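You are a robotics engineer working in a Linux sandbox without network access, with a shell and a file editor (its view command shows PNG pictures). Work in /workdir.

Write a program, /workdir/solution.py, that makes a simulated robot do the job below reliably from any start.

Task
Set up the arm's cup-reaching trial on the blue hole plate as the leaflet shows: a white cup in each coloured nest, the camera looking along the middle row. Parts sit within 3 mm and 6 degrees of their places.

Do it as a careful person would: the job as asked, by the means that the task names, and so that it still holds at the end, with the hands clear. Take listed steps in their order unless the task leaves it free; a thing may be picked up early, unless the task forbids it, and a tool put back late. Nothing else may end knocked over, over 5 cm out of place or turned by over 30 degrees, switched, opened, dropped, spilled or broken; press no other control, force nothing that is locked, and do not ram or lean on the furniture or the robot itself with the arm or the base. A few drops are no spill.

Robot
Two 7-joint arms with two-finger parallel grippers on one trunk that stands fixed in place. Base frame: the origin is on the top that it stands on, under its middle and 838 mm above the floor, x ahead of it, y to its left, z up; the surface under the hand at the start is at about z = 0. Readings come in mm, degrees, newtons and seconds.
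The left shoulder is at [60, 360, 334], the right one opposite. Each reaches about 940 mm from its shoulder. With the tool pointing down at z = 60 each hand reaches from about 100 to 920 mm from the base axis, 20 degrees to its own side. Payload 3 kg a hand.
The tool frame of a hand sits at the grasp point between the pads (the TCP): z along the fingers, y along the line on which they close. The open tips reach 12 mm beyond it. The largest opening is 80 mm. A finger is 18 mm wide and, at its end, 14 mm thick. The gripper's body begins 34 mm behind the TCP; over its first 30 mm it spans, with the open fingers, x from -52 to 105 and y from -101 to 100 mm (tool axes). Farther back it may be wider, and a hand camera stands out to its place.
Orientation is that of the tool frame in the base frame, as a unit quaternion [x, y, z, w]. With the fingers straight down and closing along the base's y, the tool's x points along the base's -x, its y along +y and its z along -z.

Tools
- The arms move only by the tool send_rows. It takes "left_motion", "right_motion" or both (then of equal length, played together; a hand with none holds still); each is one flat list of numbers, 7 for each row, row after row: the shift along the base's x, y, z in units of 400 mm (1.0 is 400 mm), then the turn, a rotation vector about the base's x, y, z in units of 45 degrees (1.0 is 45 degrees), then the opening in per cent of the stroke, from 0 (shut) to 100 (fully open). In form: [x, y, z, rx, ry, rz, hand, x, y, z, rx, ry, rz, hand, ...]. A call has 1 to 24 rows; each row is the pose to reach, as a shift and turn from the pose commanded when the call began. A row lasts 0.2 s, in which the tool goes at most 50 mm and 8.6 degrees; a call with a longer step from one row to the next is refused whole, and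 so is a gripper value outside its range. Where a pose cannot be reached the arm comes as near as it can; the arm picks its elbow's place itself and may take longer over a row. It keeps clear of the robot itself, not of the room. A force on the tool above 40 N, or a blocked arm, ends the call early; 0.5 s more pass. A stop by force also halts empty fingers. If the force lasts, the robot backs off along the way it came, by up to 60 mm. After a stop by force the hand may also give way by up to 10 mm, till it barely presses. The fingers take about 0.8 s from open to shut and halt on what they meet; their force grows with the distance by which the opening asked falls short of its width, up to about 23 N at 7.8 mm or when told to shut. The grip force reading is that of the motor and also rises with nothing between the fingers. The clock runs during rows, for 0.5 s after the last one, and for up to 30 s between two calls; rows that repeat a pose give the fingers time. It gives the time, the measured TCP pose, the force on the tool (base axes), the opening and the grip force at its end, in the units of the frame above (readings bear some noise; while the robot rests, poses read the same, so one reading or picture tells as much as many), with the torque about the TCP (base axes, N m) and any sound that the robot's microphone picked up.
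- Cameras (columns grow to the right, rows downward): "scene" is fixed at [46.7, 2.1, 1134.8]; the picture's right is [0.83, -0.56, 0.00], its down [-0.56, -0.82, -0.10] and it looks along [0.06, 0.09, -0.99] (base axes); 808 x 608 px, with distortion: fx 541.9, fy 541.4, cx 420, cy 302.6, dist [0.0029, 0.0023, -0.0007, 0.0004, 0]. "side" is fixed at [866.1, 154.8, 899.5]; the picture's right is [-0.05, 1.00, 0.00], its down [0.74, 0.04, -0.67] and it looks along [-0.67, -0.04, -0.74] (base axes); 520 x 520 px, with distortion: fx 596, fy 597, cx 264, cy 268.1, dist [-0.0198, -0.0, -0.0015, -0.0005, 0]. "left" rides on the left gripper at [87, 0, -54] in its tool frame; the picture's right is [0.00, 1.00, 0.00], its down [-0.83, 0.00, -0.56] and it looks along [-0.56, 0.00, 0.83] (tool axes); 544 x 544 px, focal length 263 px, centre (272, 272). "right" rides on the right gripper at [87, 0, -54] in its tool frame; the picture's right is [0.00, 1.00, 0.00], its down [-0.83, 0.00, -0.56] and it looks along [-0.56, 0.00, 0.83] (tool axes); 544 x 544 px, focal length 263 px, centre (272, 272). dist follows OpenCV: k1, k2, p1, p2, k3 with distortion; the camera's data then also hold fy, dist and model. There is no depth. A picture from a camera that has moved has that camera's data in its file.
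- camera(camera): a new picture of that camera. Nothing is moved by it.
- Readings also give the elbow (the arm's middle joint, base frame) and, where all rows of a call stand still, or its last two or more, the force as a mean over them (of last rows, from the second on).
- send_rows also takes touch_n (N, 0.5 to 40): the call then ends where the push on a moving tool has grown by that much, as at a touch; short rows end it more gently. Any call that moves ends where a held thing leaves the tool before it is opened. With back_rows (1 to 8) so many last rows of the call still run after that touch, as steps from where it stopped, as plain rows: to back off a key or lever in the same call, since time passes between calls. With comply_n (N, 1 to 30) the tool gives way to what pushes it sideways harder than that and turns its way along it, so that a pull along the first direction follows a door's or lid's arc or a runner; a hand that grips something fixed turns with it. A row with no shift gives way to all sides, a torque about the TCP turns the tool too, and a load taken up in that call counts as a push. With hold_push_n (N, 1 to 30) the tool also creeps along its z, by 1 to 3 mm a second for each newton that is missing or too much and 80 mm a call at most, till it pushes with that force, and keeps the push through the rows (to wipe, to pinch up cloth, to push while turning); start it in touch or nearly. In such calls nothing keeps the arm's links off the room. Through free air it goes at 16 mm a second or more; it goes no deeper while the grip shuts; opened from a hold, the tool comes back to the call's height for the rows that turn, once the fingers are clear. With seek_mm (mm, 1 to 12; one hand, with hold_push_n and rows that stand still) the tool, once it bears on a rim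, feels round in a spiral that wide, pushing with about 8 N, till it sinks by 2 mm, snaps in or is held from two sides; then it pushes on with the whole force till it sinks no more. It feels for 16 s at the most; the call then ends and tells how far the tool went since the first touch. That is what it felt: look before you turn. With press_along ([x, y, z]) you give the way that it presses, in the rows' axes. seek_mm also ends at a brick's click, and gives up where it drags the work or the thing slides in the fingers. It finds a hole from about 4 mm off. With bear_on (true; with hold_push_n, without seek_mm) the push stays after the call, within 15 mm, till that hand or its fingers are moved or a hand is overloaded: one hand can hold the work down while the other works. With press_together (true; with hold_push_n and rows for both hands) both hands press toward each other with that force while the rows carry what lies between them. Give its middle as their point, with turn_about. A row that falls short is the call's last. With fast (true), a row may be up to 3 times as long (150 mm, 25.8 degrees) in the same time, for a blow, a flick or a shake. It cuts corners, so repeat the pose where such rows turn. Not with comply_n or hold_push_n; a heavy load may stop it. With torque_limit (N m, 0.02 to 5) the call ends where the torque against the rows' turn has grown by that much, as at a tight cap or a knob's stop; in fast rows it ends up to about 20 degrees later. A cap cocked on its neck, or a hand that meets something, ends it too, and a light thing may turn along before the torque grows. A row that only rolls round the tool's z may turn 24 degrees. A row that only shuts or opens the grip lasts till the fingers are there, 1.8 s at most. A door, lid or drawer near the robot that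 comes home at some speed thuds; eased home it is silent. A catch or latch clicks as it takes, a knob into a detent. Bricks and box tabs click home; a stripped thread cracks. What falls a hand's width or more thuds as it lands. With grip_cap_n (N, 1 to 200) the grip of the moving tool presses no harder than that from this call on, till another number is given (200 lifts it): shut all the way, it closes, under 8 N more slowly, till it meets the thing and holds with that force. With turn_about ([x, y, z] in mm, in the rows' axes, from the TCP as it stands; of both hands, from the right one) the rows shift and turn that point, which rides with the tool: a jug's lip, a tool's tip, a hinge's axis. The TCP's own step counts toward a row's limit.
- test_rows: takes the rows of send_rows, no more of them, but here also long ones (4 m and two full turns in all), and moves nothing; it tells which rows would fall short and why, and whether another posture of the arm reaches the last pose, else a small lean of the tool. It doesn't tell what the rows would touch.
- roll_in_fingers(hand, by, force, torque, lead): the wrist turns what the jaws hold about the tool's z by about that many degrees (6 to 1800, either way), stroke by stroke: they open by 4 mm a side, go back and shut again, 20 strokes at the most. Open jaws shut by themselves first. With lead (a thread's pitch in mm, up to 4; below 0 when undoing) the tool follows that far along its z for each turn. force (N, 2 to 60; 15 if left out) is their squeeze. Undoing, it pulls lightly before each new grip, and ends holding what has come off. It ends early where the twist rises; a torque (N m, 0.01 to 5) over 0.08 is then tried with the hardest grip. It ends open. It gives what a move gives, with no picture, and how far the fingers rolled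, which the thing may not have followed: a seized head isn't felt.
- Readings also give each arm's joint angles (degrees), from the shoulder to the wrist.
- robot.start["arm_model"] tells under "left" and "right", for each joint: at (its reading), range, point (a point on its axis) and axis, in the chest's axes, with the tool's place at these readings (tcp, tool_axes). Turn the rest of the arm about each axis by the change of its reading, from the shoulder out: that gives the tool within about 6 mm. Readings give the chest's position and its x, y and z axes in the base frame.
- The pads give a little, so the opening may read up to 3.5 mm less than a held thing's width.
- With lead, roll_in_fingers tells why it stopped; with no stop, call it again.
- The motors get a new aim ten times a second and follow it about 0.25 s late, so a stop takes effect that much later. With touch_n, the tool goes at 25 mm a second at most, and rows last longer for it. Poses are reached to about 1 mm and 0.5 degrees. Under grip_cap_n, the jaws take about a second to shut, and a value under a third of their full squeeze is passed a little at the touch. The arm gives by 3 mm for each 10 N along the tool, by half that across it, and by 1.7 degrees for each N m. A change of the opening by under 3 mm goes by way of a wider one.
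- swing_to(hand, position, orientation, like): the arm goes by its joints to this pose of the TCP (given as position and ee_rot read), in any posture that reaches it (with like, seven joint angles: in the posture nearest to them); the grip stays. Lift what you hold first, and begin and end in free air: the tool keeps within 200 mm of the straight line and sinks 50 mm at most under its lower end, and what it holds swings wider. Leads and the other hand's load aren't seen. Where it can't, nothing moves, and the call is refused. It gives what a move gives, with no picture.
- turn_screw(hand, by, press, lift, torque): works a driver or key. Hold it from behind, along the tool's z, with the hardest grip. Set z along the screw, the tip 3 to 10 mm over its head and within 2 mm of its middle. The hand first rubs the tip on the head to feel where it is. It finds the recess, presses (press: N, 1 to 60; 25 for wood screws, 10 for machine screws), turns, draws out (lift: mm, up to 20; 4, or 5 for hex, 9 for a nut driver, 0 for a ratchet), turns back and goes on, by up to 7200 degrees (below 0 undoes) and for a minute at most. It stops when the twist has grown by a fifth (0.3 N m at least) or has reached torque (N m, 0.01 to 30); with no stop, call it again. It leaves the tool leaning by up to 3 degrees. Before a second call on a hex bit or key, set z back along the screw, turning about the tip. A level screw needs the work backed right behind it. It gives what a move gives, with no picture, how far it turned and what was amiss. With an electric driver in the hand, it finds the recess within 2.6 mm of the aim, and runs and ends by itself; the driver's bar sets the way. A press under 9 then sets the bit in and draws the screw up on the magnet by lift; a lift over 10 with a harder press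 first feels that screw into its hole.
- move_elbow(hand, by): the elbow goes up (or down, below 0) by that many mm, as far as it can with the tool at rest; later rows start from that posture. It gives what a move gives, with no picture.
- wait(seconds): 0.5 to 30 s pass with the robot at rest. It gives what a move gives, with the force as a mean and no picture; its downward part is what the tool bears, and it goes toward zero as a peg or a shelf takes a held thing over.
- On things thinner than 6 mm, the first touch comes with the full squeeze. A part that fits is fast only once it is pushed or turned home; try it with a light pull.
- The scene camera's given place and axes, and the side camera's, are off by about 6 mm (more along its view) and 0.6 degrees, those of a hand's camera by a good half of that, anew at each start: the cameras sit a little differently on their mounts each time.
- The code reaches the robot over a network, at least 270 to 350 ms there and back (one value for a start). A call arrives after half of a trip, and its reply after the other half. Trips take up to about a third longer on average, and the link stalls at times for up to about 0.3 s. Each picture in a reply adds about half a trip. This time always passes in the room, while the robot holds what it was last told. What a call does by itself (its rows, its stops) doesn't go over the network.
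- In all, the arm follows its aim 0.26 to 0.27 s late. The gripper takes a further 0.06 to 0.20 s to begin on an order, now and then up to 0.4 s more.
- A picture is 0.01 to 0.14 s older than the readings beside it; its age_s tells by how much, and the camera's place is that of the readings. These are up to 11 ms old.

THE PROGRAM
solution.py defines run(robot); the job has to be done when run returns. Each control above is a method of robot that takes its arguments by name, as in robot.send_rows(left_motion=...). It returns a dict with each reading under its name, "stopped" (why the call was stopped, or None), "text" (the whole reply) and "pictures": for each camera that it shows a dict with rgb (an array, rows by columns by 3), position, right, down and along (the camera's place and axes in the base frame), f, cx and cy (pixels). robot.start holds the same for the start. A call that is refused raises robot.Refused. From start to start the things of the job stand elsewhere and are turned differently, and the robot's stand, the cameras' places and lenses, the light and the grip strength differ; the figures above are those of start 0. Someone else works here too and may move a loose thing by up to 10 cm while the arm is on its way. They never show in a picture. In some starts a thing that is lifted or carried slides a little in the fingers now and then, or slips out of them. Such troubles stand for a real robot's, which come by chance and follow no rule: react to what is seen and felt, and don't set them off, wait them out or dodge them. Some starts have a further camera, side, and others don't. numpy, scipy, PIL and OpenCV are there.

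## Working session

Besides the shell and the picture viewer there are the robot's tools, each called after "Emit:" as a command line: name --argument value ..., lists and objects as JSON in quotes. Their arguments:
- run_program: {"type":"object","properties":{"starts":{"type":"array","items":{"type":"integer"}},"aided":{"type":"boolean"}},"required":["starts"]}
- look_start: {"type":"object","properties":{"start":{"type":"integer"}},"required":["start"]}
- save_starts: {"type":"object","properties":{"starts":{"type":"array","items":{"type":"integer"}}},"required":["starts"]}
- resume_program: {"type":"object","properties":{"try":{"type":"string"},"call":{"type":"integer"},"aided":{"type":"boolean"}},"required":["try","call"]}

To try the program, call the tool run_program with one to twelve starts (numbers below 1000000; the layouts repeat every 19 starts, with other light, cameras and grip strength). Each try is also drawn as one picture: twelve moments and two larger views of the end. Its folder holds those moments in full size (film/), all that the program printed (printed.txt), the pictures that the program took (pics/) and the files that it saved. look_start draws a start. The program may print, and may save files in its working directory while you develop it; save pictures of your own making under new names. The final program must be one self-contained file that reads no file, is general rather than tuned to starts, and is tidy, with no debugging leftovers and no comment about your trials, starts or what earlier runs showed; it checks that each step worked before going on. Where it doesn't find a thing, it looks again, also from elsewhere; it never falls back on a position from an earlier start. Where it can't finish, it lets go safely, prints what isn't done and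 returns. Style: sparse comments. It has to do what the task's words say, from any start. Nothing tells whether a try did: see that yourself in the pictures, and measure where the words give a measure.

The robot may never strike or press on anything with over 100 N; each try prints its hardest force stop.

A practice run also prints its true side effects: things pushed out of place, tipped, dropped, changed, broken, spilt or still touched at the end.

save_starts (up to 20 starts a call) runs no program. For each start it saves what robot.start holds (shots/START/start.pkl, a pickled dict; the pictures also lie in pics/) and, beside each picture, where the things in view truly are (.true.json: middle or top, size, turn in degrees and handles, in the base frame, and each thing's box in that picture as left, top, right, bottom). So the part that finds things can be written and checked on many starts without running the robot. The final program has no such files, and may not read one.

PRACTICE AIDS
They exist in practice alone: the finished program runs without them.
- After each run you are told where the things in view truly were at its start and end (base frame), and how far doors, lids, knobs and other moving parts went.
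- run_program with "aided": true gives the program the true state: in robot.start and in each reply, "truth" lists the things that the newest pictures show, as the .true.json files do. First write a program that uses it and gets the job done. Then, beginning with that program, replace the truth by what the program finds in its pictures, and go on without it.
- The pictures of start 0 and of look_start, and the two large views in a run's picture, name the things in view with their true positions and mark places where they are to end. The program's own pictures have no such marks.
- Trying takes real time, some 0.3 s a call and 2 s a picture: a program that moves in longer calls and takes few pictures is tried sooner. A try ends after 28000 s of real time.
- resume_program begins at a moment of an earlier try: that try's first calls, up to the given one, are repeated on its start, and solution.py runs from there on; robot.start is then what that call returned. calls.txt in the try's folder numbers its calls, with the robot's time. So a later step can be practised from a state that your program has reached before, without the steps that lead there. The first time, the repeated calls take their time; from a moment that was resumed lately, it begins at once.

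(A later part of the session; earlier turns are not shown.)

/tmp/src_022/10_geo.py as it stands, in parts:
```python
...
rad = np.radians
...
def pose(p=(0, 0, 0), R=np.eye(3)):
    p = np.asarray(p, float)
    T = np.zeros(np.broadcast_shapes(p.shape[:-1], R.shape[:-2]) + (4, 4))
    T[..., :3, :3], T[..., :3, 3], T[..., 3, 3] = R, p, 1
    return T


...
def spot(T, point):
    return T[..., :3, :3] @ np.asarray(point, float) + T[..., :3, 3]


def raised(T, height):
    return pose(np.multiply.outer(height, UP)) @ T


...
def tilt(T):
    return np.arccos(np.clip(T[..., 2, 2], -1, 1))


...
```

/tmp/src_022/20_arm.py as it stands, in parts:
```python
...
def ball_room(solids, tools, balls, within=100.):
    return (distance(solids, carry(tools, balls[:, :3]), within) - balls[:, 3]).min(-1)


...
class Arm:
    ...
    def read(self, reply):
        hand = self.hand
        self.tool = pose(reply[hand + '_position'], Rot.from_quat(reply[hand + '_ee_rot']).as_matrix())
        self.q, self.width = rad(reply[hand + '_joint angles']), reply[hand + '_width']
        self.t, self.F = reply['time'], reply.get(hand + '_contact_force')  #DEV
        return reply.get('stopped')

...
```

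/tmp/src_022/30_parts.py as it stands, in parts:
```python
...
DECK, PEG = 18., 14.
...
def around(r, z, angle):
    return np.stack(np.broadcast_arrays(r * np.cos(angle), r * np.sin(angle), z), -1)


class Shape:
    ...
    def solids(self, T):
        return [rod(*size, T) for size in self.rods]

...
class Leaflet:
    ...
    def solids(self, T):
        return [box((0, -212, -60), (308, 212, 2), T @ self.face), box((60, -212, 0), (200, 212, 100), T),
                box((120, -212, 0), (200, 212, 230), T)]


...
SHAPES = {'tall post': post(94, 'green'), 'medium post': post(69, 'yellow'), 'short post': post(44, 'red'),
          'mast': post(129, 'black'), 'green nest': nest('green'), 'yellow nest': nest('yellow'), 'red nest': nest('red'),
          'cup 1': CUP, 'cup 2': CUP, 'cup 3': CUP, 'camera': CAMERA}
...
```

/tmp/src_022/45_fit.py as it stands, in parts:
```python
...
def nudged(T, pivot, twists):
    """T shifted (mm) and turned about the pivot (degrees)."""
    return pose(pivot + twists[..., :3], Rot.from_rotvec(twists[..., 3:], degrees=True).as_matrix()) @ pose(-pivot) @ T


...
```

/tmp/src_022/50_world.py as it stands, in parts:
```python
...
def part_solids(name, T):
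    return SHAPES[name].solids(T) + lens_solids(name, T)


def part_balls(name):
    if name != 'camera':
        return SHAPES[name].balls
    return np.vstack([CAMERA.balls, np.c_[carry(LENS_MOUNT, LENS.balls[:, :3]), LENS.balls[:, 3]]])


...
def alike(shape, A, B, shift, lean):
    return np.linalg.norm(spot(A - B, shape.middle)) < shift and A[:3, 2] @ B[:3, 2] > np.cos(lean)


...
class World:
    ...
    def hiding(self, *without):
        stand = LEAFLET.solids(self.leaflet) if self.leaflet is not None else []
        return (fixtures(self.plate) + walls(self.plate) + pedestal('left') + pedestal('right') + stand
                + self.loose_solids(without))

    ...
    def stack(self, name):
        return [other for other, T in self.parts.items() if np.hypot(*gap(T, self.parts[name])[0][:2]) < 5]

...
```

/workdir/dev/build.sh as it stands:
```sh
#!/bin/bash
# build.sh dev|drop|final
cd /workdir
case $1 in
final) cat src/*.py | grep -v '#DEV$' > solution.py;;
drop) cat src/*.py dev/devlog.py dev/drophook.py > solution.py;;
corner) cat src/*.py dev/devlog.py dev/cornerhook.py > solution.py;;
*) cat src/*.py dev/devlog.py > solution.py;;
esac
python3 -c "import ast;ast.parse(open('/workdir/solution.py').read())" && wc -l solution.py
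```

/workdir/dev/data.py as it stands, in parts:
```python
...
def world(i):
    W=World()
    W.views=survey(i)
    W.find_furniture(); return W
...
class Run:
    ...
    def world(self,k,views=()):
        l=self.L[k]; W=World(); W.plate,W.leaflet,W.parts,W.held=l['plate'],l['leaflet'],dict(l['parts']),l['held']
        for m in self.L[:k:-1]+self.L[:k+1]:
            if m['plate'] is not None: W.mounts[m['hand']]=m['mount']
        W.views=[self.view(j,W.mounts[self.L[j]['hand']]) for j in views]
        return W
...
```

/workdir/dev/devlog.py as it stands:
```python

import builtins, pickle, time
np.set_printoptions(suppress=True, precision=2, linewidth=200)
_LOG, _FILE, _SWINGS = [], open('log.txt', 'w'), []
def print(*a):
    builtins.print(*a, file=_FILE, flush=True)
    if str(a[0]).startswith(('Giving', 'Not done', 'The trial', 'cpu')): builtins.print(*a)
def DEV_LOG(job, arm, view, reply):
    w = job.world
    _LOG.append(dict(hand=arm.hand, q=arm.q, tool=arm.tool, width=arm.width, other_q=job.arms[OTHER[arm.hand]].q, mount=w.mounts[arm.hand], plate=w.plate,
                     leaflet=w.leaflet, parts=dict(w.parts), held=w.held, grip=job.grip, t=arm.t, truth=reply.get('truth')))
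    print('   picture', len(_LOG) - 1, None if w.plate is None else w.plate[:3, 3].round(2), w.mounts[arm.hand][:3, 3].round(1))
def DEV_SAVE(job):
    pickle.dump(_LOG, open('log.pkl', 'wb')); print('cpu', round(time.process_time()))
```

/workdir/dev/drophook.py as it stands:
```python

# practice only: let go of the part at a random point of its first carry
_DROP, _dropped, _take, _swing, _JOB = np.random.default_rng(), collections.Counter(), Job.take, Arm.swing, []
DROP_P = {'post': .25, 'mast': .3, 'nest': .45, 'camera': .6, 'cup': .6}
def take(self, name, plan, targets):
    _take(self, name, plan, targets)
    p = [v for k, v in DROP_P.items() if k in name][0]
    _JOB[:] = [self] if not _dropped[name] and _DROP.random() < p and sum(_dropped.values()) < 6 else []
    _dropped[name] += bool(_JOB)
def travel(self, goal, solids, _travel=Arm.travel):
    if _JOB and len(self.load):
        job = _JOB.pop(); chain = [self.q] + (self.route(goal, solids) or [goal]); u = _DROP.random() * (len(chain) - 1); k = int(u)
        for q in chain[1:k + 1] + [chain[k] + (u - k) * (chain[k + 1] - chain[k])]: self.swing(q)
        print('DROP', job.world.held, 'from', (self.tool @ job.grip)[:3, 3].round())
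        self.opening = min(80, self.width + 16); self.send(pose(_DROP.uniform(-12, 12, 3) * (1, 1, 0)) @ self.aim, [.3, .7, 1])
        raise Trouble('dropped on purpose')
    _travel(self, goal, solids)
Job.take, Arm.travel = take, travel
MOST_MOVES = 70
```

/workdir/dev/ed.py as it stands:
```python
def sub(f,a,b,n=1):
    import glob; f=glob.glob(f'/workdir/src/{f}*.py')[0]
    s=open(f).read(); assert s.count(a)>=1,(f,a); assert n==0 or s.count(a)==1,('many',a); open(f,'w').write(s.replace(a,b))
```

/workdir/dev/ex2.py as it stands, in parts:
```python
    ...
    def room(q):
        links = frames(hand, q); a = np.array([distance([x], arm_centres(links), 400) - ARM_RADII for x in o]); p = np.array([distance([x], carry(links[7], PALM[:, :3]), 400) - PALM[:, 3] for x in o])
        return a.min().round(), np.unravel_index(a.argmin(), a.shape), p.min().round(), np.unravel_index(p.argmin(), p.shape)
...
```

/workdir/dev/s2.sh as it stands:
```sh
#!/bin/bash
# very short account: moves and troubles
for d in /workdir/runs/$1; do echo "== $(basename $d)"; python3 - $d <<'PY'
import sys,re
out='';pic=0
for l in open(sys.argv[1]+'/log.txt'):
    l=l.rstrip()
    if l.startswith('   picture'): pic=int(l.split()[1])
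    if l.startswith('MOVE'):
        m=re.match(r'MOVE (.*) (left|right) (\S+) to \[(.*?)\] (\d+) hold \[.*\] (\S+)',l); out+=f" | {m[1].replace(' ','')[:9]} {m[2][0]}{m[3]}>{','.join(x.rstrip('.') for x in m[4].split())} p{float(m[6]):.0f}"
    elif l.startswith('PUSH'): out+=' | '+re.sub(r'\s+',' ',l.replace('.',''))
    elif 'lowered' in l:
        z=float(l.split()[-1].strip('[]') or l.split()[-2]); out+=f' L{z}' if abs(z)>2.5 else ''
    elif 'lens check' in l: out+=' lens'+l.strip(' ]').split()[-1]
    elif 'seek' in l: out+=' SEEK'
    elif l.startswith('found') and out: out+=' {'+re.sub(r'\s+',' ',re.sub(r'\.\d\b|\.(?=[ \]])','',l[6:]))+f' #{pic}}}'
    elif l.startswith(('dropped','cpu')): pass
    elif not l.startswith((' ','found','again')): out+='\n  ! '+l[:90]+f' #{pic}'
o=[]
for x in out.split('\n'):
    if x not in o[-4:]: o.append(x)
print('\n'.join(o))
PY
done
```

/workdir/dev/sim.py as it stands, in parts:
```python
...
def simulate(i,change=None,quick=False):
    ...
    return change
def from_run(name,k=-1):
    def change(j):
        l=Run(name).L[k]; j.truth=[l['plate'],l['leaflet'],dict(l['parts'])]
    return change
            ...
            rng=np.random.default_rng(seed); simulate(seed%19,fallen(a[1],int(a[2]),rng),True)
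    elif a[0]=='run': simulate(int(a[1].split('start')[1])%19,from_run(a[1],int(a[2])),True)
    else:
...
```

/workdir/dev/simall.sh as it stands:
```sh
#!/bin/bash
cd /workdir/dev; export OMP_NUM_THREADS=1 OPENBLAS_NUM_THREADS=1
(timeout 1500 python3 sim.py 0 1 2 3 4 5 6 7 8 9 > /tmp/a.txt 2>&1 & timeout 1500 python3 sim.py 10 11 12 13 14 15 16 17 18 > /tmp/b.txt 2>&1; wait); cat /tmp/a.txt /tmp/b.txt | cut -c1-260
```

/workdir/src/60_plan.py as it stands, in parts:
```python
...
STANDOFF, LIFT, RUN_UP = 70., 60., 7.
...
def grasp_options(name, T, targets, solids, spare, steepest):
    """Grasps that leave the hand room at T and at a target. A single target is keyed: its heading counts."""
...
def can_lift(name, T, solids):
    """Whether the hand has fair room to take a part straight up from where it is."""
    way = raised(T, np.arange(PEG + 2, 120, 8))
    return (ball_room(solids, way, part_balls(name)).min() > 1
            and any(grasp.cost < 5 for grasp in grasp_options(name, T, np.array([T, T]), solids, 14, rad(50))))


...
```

View /workdir/dev/m1.png

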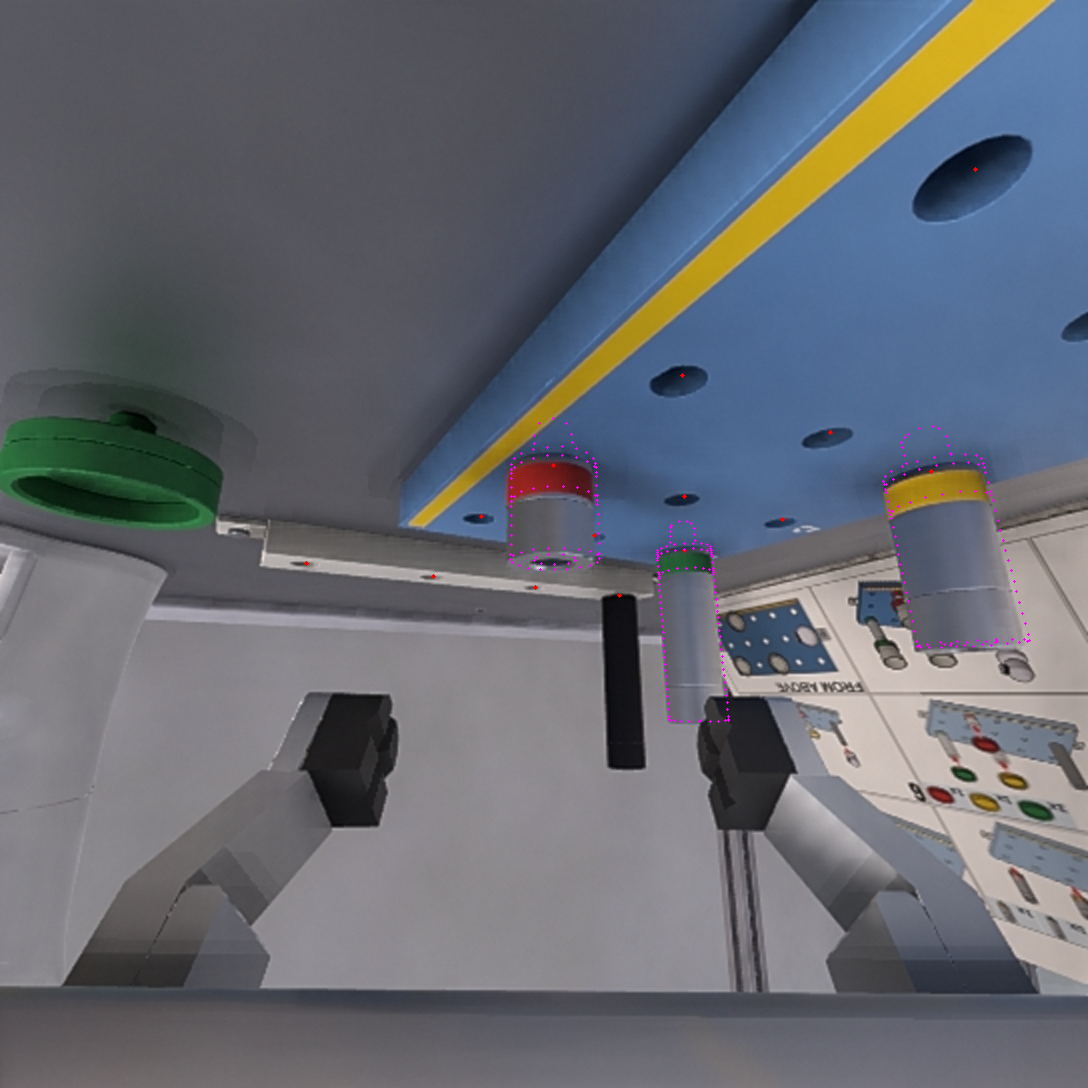

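```bash
cd /workdir/dev; export OMP_NUM_THREADS=1 OPENBLAS_NUM_THREADS=1; python3 - <<'E'
from ed import sub
sub('60','''def can_lift(name, T, solids):
    """Whether the hand has fair room to take a part straight up from where it is."""
    way = raised(T, np.arange(PEG + 2, 120, 8))
    return (ball_room(solids, way, part_balls(name)).min() > 1
            and any(grasp.cost < 5 for grasp in grasp_options(name, T, np.array([T, T]), solids, 14, rad(50))))
''','''def lift_cost(name, T, solids):
    """How hard it is for a hand to take a part straight up from where it is; under EASY it has fair room."""
    if ball_room(solids, raised(T, np.arange(PEG + 2, 120, 8)), part_balls(name)).min() < 1:
        return np.inf
    return min((grasp.cost for grasp in grasp_options(name, T, np.array([T, T]), solids, 12, rad(75))), default=np.inf)
''')
sub('60',"STANDOFF, LIFT, RUN_UP = 70., 60., 7.\n","STANDOFF, LIFT, RUN_UP = 70., 60., 7.\nEASY = 4.5\n")
sub('70',"""            if not can_lift(other, T, solids + part_solids(name, seat)) and can_lift(other, T, solids):
                return other
""","""            afterwards = lift_cost(other, T, solids + part_solids(name, seat))
            if afterwards > EASY and afterwards > lift_cost(other, T, solids) + 1:
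                return other
""")
sub('70',"in_vain = {top: not can_lift(name, T, world.solids(name, *world.stack(top))) for top in tops}","in_vain = {top: lift_cost(name, T, world.solids(name, *world.stack(top))) > EASY for top in tops}")
sub('60',"if low[2] < z < high[2] - 4]","if low[2] < z < spot(T, SHAPES[name].middle)[2] + 8]")
sub('70',"""                world.parts[name] = target if socket and alike(SHAPES[name], target, found, 3.5, rad(5)) else found
""","""                seated = socket and alike(SHAPES[name], target, found, 7 if abs(miss) < 2.5 else 3.5, rad(5))
                world.parts[name] = target if seated else found
""")
E
grep -n can_lift ../src/*.py; time ./simall.sh 2>&1 | cut -c1-230
```

```text
0 ok 341s cpu 50 tp:l2.9 mp:l2.8*90 mp:l6.4 sp:l1.5 mm:l1.2 rn:r3.2 yn:r3.5 gn:r3.0 cc:r2.6 cc:r1.0 c2:r1.0 c3:r1.1 c1:l1.8 []
1 ok 314s cpu 58 sp:l1.5*0 tp:l1.1 mp:l1.1 sp:l1.5 mm:l1.2 rn:l2.4 yn:l3.3 gn:l2.5 cc:r3.1 c3:r1.1 c2:r1.4 c1:r1.6 []
2 ok 284s cpu 42 tp:l0.9 mp:l0.3 sp:l1.7 mm:l1.2 rn:r2.5 yn:r2.7 gn:r2.3 cc:r1.3 c3:r2.5 c2:r1.4 c1:r1.7 []
3 ok 335s cpu 54 tp:l1.4 mp:r4.5 sp:l4.4 mm:l2.5 yn:l4.7 rn:r2.9 gn:l3.3 cc:r3.9 c2:r1.5 c3:r2.2 c1:r1.7 []
4 ok 290s cpu 51 tp:r6.3 mp:r1.1 sp:r1.8 mm:r1.1 rn:r2.5 yn:l2.1 gn:l4.1 cc:l1.7 c2:l1.5 c3:l1.6 c1:l1.8 []
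5 ok 324s cpu 58 tp:l1.9 mp:l0.9 sp:l1.4 rn:l2.9*0 mm:l1.2 rn:r2.6 yn:r1.5 cc:r1.3*0 gn:r2.4 cc:r1.3 c2:r1.2 c3:r1.9 c1:r1.7 []
6 ok 307s cpu 52 tp:l1.7 mp:l3.3 sp:l1.2 gn:r2.4*0 mm:r1.2 rn:r2.9 yn:r1.2 gn:r1.7 cc:r1.5 c3:r1.2 c1:r1.5 c2:r1.3 []
7 ok 318s cpu 55 tp:l1.0 mp:l1.1 sp:l1.4 mm:l1.2 rn:l2.0 yn:l1.6 gn:l2.4 cc:l5.0 cc:l1.7 c3:r2.7 c2:r1.7 c1:r1.7 []
8 ok 305s cpu 46 tp:l1.1 mp:l0.6 sp:l1.9 mm:l1.2 rn:r5.3 yn:l2.2 gn:l2.4 cc:l5.6 cc:l2.1 c3:l1.3 c1:l0.7 c2:l1.2 []
9 ok 292s cpu 43 tp:l0.9 mp:l0.4 sp:l1.7 mm:l1.2 rn:l1.4 yn:r5.3 gn:r2.8 cc:r3.4 c2:r0.8 c1:r1.5 c3:r1.9 []
10 ok 342s cpu 61 tp:l1.7*90 tp:l6.0 mp:l1.4 sp:l2.7*90 sp:r7.1 mm:r1.4 rn:r2.9 yn:r1.5 gn:r2.1 cc:l2.7 c2:l1.3 c1:l1.5 c3:r2.8 []
11 ok 313s cpu 60 tp:l0.8 mp:l0.9 sp:l1.2 mm:l1.2 rn:l1.4 yn:l3.1 gn:r2.6 cc:r6.2 cc:r0.8 c2:r1.2 c3:r2.5 c1:r1.7 []
12 ok 296s cpu 40 tp:l0.9 mp:r4.9 sp:l2.3 mm:l1.2 rn:l1.4 yn:r2.3 gn:r3.0 cc:r2.1 c2:r0.9 c1:r1.5 c3:r1.5 []
13 ok 334s cpu 45 tp:l2.9*90 tp:l6.1 mp:l1.0 sp:l2.2 mm:l1.1 rn:r4.4 yn:r1.6 gn:l2.3 cc:l2.2 c3:r3.6 c1:r1.5 c2:r2.2 []
14 ok 290s cpu 51 tp:l1.4 mp:l0.4 sp:l1.1 mm:l1.2 rn:l1.4 yn:r2.7 gn:l2.3 cc:r3.2 c3:r2.7 c2:r1.5 c1:r1.7 []
15 ok 323s cpu 59 tp:l0.9 mp:l4.4 sp:l1.6 mm:l1.3 rn:l1.4 yn:l2.7 gn:r2.4 cc:l7.5 cc:r1.8 c1:r1.2 c2:r1.1 c3:r2.1 []
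16 ok 353s cpu 77 tp:l1.8*90 tp:l5.8 mp:l1.0 sp:l1.6 mm:l1.2 rn:l1.5 yn:l2.4 gn:l1.6 cc:r8.2*93 cc:r5.5 cc:r1.6 c2:r1.3 c1:r1.4 c3:r2.5 []
17 ok 282s cpu 47 tp:l1.0 mp:l0.8 sp:l1.6 mm:l1.2 rn:l1.5 yn:l2.0 gn:l1.8 cc:l7.4 c2:r2.2 c3:r1.5 c1:r1.7 []
18 ok 303s cpu 50 tp:l1.1 mp:l3.3 sp:l1.7 yn:r3.0*0 mm:r1.4 rn:r2.2 yn:r1.8 gn:r1.5 cc:r1.9 c2:r0.9 c1:l1.8 c3:l4.6 []
real	8m29.029s
user	14m48.014s
sys	0m42.124s
```

```bash
cd /workdir/dev; export OMP_NUM_THREADS=1 OPENBLAS_NUM_THREADS=1; python3 - <<'E'
s=open('sim.py').read()
s=s.replace("def from_run(",'''def jittered(rng):
    """estimates a little off, and one loose part moved by up to 10 cm"""
    def change(j):
        W=World(); W.plate,W.leaflet,W.parts=j.truth
        for n,T in W.parts.items():
            if T[2,3]<3 or tilt(T)>.1: W.parts[n]=nudged(T,spot(T,SHAPES[n].middle),np.r_[rng.normal(0,.7,2),0,0,0,rng.normal(0,2)])
        for _ in range(999):
            n=rng.choice(list(W.parts)); T=W.parts[n]
            if spot(T,SHAPES[n].middle)[2]>50 or (tilt(T)<.1 and T[2,3]>2): continue
            U=pose(around(rng.uniform(40,100),0,rng.uniform(0,7)))@T; m=spot(U,SHAPES[n].middle)
            if ball_room(W.hiding(n)[1:],U,part_balls(n))>8 and np.hypot(*m[:2])>120: W.parts[n]=U; print(n,m.round(),end=' '); break
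    return change
def from_run(''')
s=s.replace("    elif a[0]=='run'","""    elif a[0]=='jitter':
        for seed in range(int(a[1]),int(a[2])): print(seed,end=' '); simulate(seed%19,jittered(np.random.default_rng(seed)),True)
    elif a[0]=='run'""")
open('sim.py','w').write(s)
E
nohup timeout 5000 python3 sim.py jitter 0 57 > /tmp/jit.txt 2>&1 &
./build.sh corner
```

```text
1842 solution.py
```

Emit:
run_program --starts '[140,142,144,145]' --aided true

```text
start 140: the program ran to its end; ended at 204 s after 50 calls; force stops 0; side effects: none; picture: runs/024_start140/film.png
truly, at the start (base frame, mm): short post middle [332.0, -314.0, 22.0], turned 121.0 degrees; red cup nest middle [323.0, 309.0, 15.0], turned 114.0 degrees; white trial cup middle [105.0, 208.0, 25.0], turned 47.0 degrees; medium post middle [91.0, -48.0, 35.0], turned 171.0 degrees; yellow cup nest middle [162.0, 48.0, 15.0], turned 108.0 degrees; white trial cup middle [491.0, 318.0, 25.0], turned 176.0 degrees; tall post middle [433.0, -135.0, 47.0], turned 11.0 degrees; green cup nest middle [196.0, -43.0, 14.0], turned 55.0 degrees; white trial cup middle [407.0, 355.0, 25.0], turned -20.0 degrees; camera mast middle [415.0, -215.0, 69.0], turned -90.0 degrees; white trial camera middle [445.0, -47.0, 24.0], turned 80.0 degrees; leaflet middle [577.0, 13.0, 133.0], turned -91.0 degrees; cell camera head middle [877.0, 431.0, 123.0], turned to 0.0 degrees (shut -90.0, open 90.0); cell camera lens middle [898.0, 405.0, 132.0], turned to -0.1 degrees (shut -15.0, open 60.0); cell camera middle [876.0, 451.0, 87.0], turned -90.0 degrees; camera lead middle [802.0, 521.0, 19.0]
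truly, at the end (base frame, mm): short post middle [332.0, -314.0, 22.0], turned 121.0 degrees; red cup nest middle [323.0, 309.0, 15.0], turned 114.0 degrees; white trial cup middle [105.0, 208.0, 25.0], turned 47.0 degrees; medium post middle [160.0, -131.0, 13.0], turned -119.0 degrees; yellow cup nest middle [162.0, 48.0, 15.0], turned 108.0 degrees; white trial cup middle [491.0, 318.0, 25.0], turned 176.0 degrees; tall post middle [365.0, -100.0, 51.0], turned -19.0 degrees; green cup nest middle [196.0, -43.0, 14.0], turned 55.0 degrees; white trial cup middle [407.0, 355.0, 25.0], turned -20.0 degrees; camera mast middle [415.0, -215.0, 69.0], turned -90.0 degrees; white trial camera middle [445.0, -46.0, 24.0], turned 80.0 degrees
truly, parts that move: cell camera head turns from -90 (shut) to 90 (open) degrees: 0 at the start, 0 to 0 on the way, 0 at the end; cell camera lens turns from -15 (shut) to 60 (open) degrees: -0.1 at the start, -0.1 to -0.1 on the way, -0.1 at the end; tester lid clamp turns from 0 (shut) to 90 (open) degrees: 90 at the start, 90 to 90 on the way, 90 at the end
Giving up: too many moves went wrong.
Not done: medium post, short post, mast, red nest, yellow nest, green nest, camera, cup, cup, cup
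cpu 777

start 142: the program ran to its end; ended at 1046 s after 426 calls; force stops 0; side effects: none; picture: runs/024_start142/film.png
truly, at the start (base frame, mm): short post middle [183.0, 63.0, 22.0], turned -141.0 degrees; red cup nest middle [431.0, 81.0, 15.0], turned 148.0 degrees; white trial cup middle [169.0, 149.0, 25.0], turned -98.0 degrees; medium post middle [433.0, -9.0, 35.0], turned -139.0 degrees; yellow cup nest middle [307.0, 199.0, 14.0], turned 156.0 degrees; white trial cup middle [269.0, 347.0, 25.0], turned -66.0 degrees; tall post middle [319.0, -174.0, 47.0], turned 52.0 degrees; green cup nest middle [53.0, 149.0, 15.0], turned -92.0 degrees; white trial cup middle [480.0, 305.0, 25.0], turned 31.0 degrees; camera mast middle [415.0, -215.0, 69.0], turned -90.0 degrees; white trial camera middle [386.0, 186.0, 29.0], turned -179.0 degrees; leaflet middle [620.0, -47.0, 133.0], turned -81.0 degrees
truly, at the end (base frame, mm): short post middle [255.0, -45.0, 26.0], turned 60.0 degrees; red cup nest middle [255.0, -45.0, 49.0], turned -14.0 degrees; white trial cup middle [255.0, -45.0, 79.0], turned -173.0 degrees; medium post middle [365.0, 10.0, 39.0], turned -95.0 degrees; yellow cup nest middle [366.0, 10.0, 74.0], turned 109.0 degrees; white trial cup middle [364.0, -100.0, 129.0], turned -36.0 degrees; tall post middle [365.0, -100.0, 51.0], turned 41.0 degrees; green cup nest middle [365.0, -100.0, 99.0], turned -81.0 degrees; white trial cup middle [364.0, 10.0, 104.0], turned 46.0 degrees; camera mast middle [310.0, 120.0, 69.0], turned -120.0 degrees; white trial camera middle [310.0, 118.0, 158.0], turned 1.0 degrees
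truly, parts that move: tester lid clamp turns from 0 (shut) to 90 (open) degrees: 90 at the start, 90 to 90 on the way, 90 at the end; cell camera head turns from -90 (shut) to 90 (open) degrees: 0 at the start, 0 to 0 on the way, 0 at the end; tester lid turns from 0 (shut) to 100 (open) degrees: -0 at the start, -0 to -0 on the way, -0 at the end; sprung pin bed slides from 0 (shut) to 1 (open) mm: -0 at the start, -0 to -0 on the way, -0 at the end
The trial is set up.
cpu 341

start 144: the program ran to its end; ended at 823 s after 353 calls; force stops 0; side effects: none; picture: runs/024_start144/film.png
truly, at the start (base frame, mm): short post middle [448.0, -105.0, 22.0], turned 76.0 degrees; red cup nest middle [427.0, 127.0, 15.0], turned -61.0 degrees; white trial cup middle [243.0, 306.0, 25.0], turned -5.0 degrees; medium post middle [277.0, -285.0, 35.0], turned 46.0 degrees; yellow cup nest middle [339.0, 177.0, 14.0], turned 73.0 degrees; white trial cup middle [348.0, 285.0, 25.0], turned -36.0 degrees; tall post middle [176.0, -72.0, 47.0], turned -14.0 degrees; green cup nest middle [108.0, 79.0, 15.0], turned 90.0 degrees; white trial cup middle [475.0, 331.0, 25.0], turned -113.0 degrees; camera mast middle [415.0, -215.0, 69.0], turned -90.0 degrees; white trial camera middle [179.0, 128.0, 21.0], turned -86.0 degrees; leaflet middle [605.0, -8.0, 133.0], turned -86.0 degrees; cell camera head middle [877.0, 431.0, 123.0], turned to 0.0 degrees (shut -90.0, open 90.0); camera lead middle [802.0, 521.0, 19.0]; cell camera lens middle [898.0, 405.0, 132.0], turned to -0.1 degrees (shut -15.0, open 60.0); cell camera middle [876.0, 451.0, 87.0], turned -90.0 degrees
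truly, at the end (base frame, mm): short post middle [255.0, -45.0, 26.0], turned 31.0 degrees; red cup nest middle [255.0, -45.0, 49.0], turned -91.0 degrees; white trial cup middle [363.0, 9.0, 104.0], turned -50.0 degrees; medium post middle [365.0, 10.0, 39.0], turned -109.0 degrees; yellow cup nest middle [364.0, 10.0, 74.0], turned 166.0 degrees; white trial cup middle [255.0, -45.0, 79.0], turned -51.0 degrees; tall post middle [365.0, -100.0, 51.0], turned 46.0 degrees; green cup nest middle [365.0, -100.0, 99.0], turned 0.0 degrees; white trial cup middle [364.0, -100.0, 129.0], turned -143.0 degrees; camera mast middle [310.0, 120.0, 69.0], turned -105.0 degrees; white trial camera middle [310.0, 117.0, 158.0], turned 0.0 degrees
truly, parts that move: cell camera head turns from -90 (shut) to 90 (open) degrees: 0 at the start, 0 to 0 on the way, 0 at the end; cell camera lens turns from -15 (shut) to 60 (open) degrees: -0.1 at the start, -0.1 to -0.1 on the way, -0.1 at the end; tester lid clamp turns from 0 (shut) to 90 (open) degrees: 90 at the start, 90 to 90 on the way, 90 at the end; tester lid turns from 0 (shut) to 100 (open) degrees: -0 at the start, -0 to -0 on the way, -0 at the end; sprung pin bed slides from 0 (shut) to 1 (open) mm: -0 at the start, -0 to -0 on the way, -0 at the end
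The trial is set up.
cpu 234

start 145: the program ran to its end; ended at 1277 s after 507 calls; force stops 0; side effects: none; picture: runs/024_start145/film.png
truly, at the start (base frame, mm): short post middle [223.0, -250.0, 22.0], turned -136.0 degrees; red cup nest middle [199.0, -17.0, 15.0], turned -158.0 degrees; white trial cup middle [383.0, 347.0, 25.0], turned 108.0 degrees; medium post middle [70.0, 48.0, 35.0], turned 31.0 degrees; yellow cup nest middle [95.0, 196.0, 15.0], turned -68.0 degrees; white trial cup middle [152.0, 78.0, 25.0], turned 133.0 degrees; tall post middle [439.0, -123.0, 47.0], turned -87.0 degrees; green cup nest middle [266.0, 167.0, 14.0], turned 26.0 degrees; white trial cup middle [504.0, 272.0, 25.0], turned 139.0 degrees; camera mast middle [415.0, -215.0, 69.0], turned -90.0 degrees; white trial camera middle [277.0, 314.0, 39.0], turned -5.0 degrees; leaflet middle [597.0, -30.0, 133.0], turned -85.0 degrees; cell camera head middle [877.0, 431.0, 123.0], turned to 0.0 degrees (shut -90.0, open 90.0); camera lead middle [802.0, 521.0, 19.0]
truly, at the end (base frame, mm): short post middle [255.0, -45.0, 26.0], turned -91.0 degrees; red cup nest middle [255.0, -45.0, 49.0], turned 36.0 degrees; white trial cup middle [366.0, -100.0, 129.0], turned 108.0 degrees; medium post middle [365.0, 10.0, 39.0], turned 1.0 degrees; yellow cup nest middle [365.0, 9.0, 74.0], turned -113.0 degrees; white trial cup middle [256.0, -45.0, 79.0], turned 148.0 degrees; tall post middle [365.0, -100.0, 51.0], turned -123.0 degrees; green cup nest middle [365.0, -100.0, 99.0], turned 138.0 degrees; white trial cup middle [365.0, 9.0, 104.0], turned 154.0 degrees; camera mast middle [310.0, 120.0, 69.0], turned -102.0 degrees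; white trial camera middle [310.0, 117.0, 158.0], turned -1.0 degrees
truly, parts that move: cell camera head turns from -90 (shut) to 90 (open) degrees: 0 at the start, 0 to 0 on the way, 0 at the end; tester lid clamp turns from 0 (shut) to 90 (open) degrees: 90 at the start, 90 to 90 on the way, 90 at the end; tester lid turns from 0 (shut) to 100 (open) degrees: -0 at the start, -0 to -0 on the way, -0 at the end; sprung pin bed slides from 0 (shut) to 1 (open) mm: -0 at the start, -0 to -0 on the way, -0 at the end; cell camera lens turns from -15 (shut) to 60 (open) degrees: -0.1 at the start, -0.1 to -0.1 on the way, -0.1 at the end
The trial is set up.
cpu 614
```

```bash
cd /workdir/dev; ./s2.sh '024*' | cut -c1-1800; tail -32 ../runs/024_start140/log.txt | head -8 | cut -c1-200; grep -A14 "^CORNER" ../runs/024_start140/log.txt | cut -c1-200| head -5;  awk '/^PUSH/{n++} n>=1 && n<=2' ../runs/024_start140/log.txt | cut -c1-200 | head -20; cut -c1-200 /tmp/jit.txt | grep -v " ok .*\[\]$" 
```

```text
== 024_start140
 | tallpost l1.0>364,-100,4 p0 | mediumpos r14.3>110,81,27 p70
  ! no clear way for the right arm #12
  ! REFUSED [-58.   1. 110. 170.  94.  68.  10.] [ 41. -47.  12. 119.  -2. 108.  95.] #12
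  ! Giving up: too many moves went wrong. #12
  ! Not done: medium post, short post, mast, red nest, yellow nest, green nest, camera, cup, c #12
  ! REFUSED [-58.   1. 110. 170.  94.  68.  10.] [ 12. -14.  18. 147.  -1.  98.  11.] #12
== 024_start142
 | tallpost r7.8>212,40,27 p70
  ! REFUSED [ 44.  26.   6. 127. -24.  95.  -8.] [  59.   22.   14.  126.  -14.   53. -186.] #9
  ! CORNER tall post [212.  86.  27.] #10 | PUSH tall post left [219 29 35] [ 0 92 0] 150 | tallpost r3.0>233,-79,31 p90 | tallpost r5.7>365,-99,4 p40 SEEK | rednest r2.5>205,-215,4 p10 | mediumpos r0.5>365,11,4 p0 | shortpost l8.2>399,-248,27 p70
  ! CORNER short post [ 377. -248.   27.] #43 | PUSH short post left [ 372 -219 34] [ -0 -37 0] 300 | shortpost l3.2>289,-370,13 p90 | shortpost r7.7>255,-44,4 p60 | mast r1.3>310,121,4 p10 | rednest r6.0>271,-259,40 p50
  ! CORNER red nest [ 284. -259.   40.] #73 | rednest r6.1>255,-44,34 p30 | yellownes r4.4>365,11,59 p30 | greennest r2.4>365,-99,84 p20 | camera r3.4>310,121,119 p30 lens1. | cup2 r0.8>255,-44,54 p0 | cup1 r1.5>365,11,79 p0 | cup3 r1.9>365,-99,104 p20
  ! The trial is set up. #113
== 024_start144
 | tallpost l0.8>364,-100,4 p0 | mediumpos r10.0>213,81,27 p70
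  ! CORNER medium post [213.  48.  27.] #13 | PUSH medium post right [238 48 32] [-37 0 0] 00 | mediumpos l7.8>155,-155,13 p110
  ! REFUSED [108.   7. -25. 158. 121.   6.  54.] [100.  24. -21. 132. -28.  25. -74.] #33
  ! REFUSED [ 99.  10. -24. 144.  78.  25.  49.] [100.  24. -21. 132. -28.  25. -74.] #33 | mediumpos r6.5>364,10,4 p40 | shortpost r1.4>254,-45,4 p0 | mast r1.0>309,120,4 p0 | rednest r1.4>254,-45,34 p0 | yellownes r2.9>364,10,59 p30 | greennest r1.6>364,-100,84 p10 | camera r7.0>309,120,119 p80 lens148.5 | camera r1.8>309,120,119 p0 lens3.49 | camera r0.9>309,120,119 p0 lens3.5 | camera r0.9>309,120,119 p0 lens0.51 | cup2 r1.3>254,-45,54 p0 | cup3 r1.6>364,10,79 p10 | cup1 r1.7>364,-100,104 p10
  ! The trial is set up. #87
== 024_start145
 | tallpost r7.8>248,265,27 p70
  ! CORNER tall post [293. 265.  28.] #10 | camera r2.5>415,234,4 p20 lens-1.44 | PUSH tall post right [294 240 35] [ 0 62 0] 150 | tallpost r3.6>293,39,31 p80 | tallpost r5.6>365,-101,4 p50 | mediumpos r23.3>215,115,27 p70
  ! no clear way for the right arm #39 | mediumpos r4.6>365,9,4 p20 | shortpost l2.6>255,-45,4 p10 | mast r8.2>405,12,27 p80
  ! CORNER mast [405. -52.  27.] #47 | PUSH mast left [407 33 22] [ -0 -92 0] 150 | mast l7.3>310,120,4 p70 | rednest l1.7>255,-45,34 p10 L-3.3 | yellownes r2.4>365,10,59 p10 | greennest r2.9>365,-100,84 p30 | camera l11.2>203,-26,37 p70 lens-30.46 | camera r2.9>310,120,119 p20
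  ! the right arm was stopped on its way #84 {camera 0.53 [324 190 22] 92 #93} | camera r10.8>347,-375,24 p110 | camera r6.1>310,120,119 p60
  ! the right arm was stopped on its way #97 {camera 0.64 [ 344 -344 23] 93 #106} | camera l5.3>310,120,119 p60 lens3. | cup3 l1.7>255,-45,54 p10 | camera l1.5>310,120,119 p0 lens-1.5 | cup2 l0.8>365,10,79 p0 | cup1 l1.1>365,-100,104 p10
  ! The trial is set up. #132
no clear way for the right arm
no clear way for the right arm
no clear way for the right arm
no clear way for the right arm
no clear way for the right arm
no clear way for the right arm
no clear way for the right arm
no clear way for the right arm
```

```bash
cd /workdir/dev; awk '/^MOVE medium/{n++} n>=1' ../runs/024_start140/log.txt | cut -c1-200 | uniq -c | head -60; grep -i refus ../runs/024_start140/calls.txt | head; tail -8 ../runs/024_start140/calls.txt; cat /tmp/jit.txt | cut -c1-250 | awk '{print}' | wc -l
```

```text
      1 MOVE medium post right 14.3 to [110.  81.  27.] 8 hold [ 3. -3. 60.] 70.0 open 40
      1   104s left swing  at [549.4 212.6 363.6] off [ 0.2  0.5 -0.2] 0.2 w 59.7 F [0.0, -0.3, 0.6] 
      1   106s left swing  at [394.7 494.2 552.8] off [ 0.5 -0.8  0.2] 0.2 w 59.7 F [0.5, 0.2, 0.8] 
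      1   110s right swing  at [ 360.5 -176.3  279.9] off [-0.1  0.1 -0.2] 0.3 w 79.9 F [0.0, 0.5, 0.9] 
      1   113s right swing  at [140.3 -97.8  83.7] off [-0.2 -0.1  0.1] 0.1 w 79.9 F [0.7, 0.2, -0.3] 
      1   114s right rows  at [140.5 -97.9  83.6] off [ 0.  -0.2  0. ] 0.1 w 40.0 F [-0.2, -0.1, -0.3] 
      1    picture 12 [309.33   9.75   0.  ] [-1.2  1.6  7.8]
      1    track cup 2 0.51 [-0.6  1.5  0. ] 
      1    track yellow nest 0.65 [-0.7  1.7  0. ] 
      1    track medium post 0.66 [-1.   0.8  0. ] <--
      1   119s right rows touch at [ 92.3 -51.3  59.4] off [-0.7 -0.9 -0.3] 0.1 w 40.0 F [-0.1, 1.5, -0.2] 
      1   120s right rows grip_ at [ 92.3 -51.4  59.3] off [-0.7 -1.  -0.4] 0.1 w 25.5 F [-0.6, 0.3, -0.8] 
      1   123s right rows  at [ 93.5 -50.6 119.9] off [ 0.5 -0.2  0.2] 0.1 w 25.5 F [-0.1, -0.1, -1.1] 
      1 no clear way for the right arm
      1   135s right rows  at [ 94.  -51.  133.7] off [ 0.5 -0.4 -1.2] 0.1 w 25.5 F [0.1, -1.2, -1.0] 
     20 no clear way for the right arm
      1 REFUSED [-58.   1. 110. 170.  94.  68.  10.] [ 41. -47.  12. 119.  -2. 108.  95.]
     58 no clear way for the right arm
      1 Giving up: too many moves went wrong.
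      1 Not done: medium post, short post, mast, red nest, yellow nest, green nest, camera, cup, cup, cup
      1 REFUSED [-58.   1. 110. 170.  94.  68.  10.] [ 12. -14.  18. 147.  -1.  98.  11.]
      1   199s right swing  at [ 119.1 -178.5  198.9] off [-159.6  145.3  -96.5] 52.9 w 0.0 F [-0.1, -0.6, 0.1] stopped (right hand): the held thing left the tool; the comm
      1   201s right rows  at [ 120.5 -178.5  226.8] off [ 1.4  0.  -2.1] 0.3 w 0.0 F [-0.3, 0.4, -0.6] 
      1   204s right swing  at [ 395.  -494.1  552.9] off [0.8 0.9 0.3] 0.3 w 0.0 F [-0.1, 0.5, 0.0] 
      1 cpu 777
41 114.5 s camera
42 118.9 s send_rows
43 120.4 s send_rows
44 122.7 s send_rows
45 134.6 s send_rows
46 199.3 s swing_to
47 200.7 s send_rows
48 203.8 s swing_to
47
```

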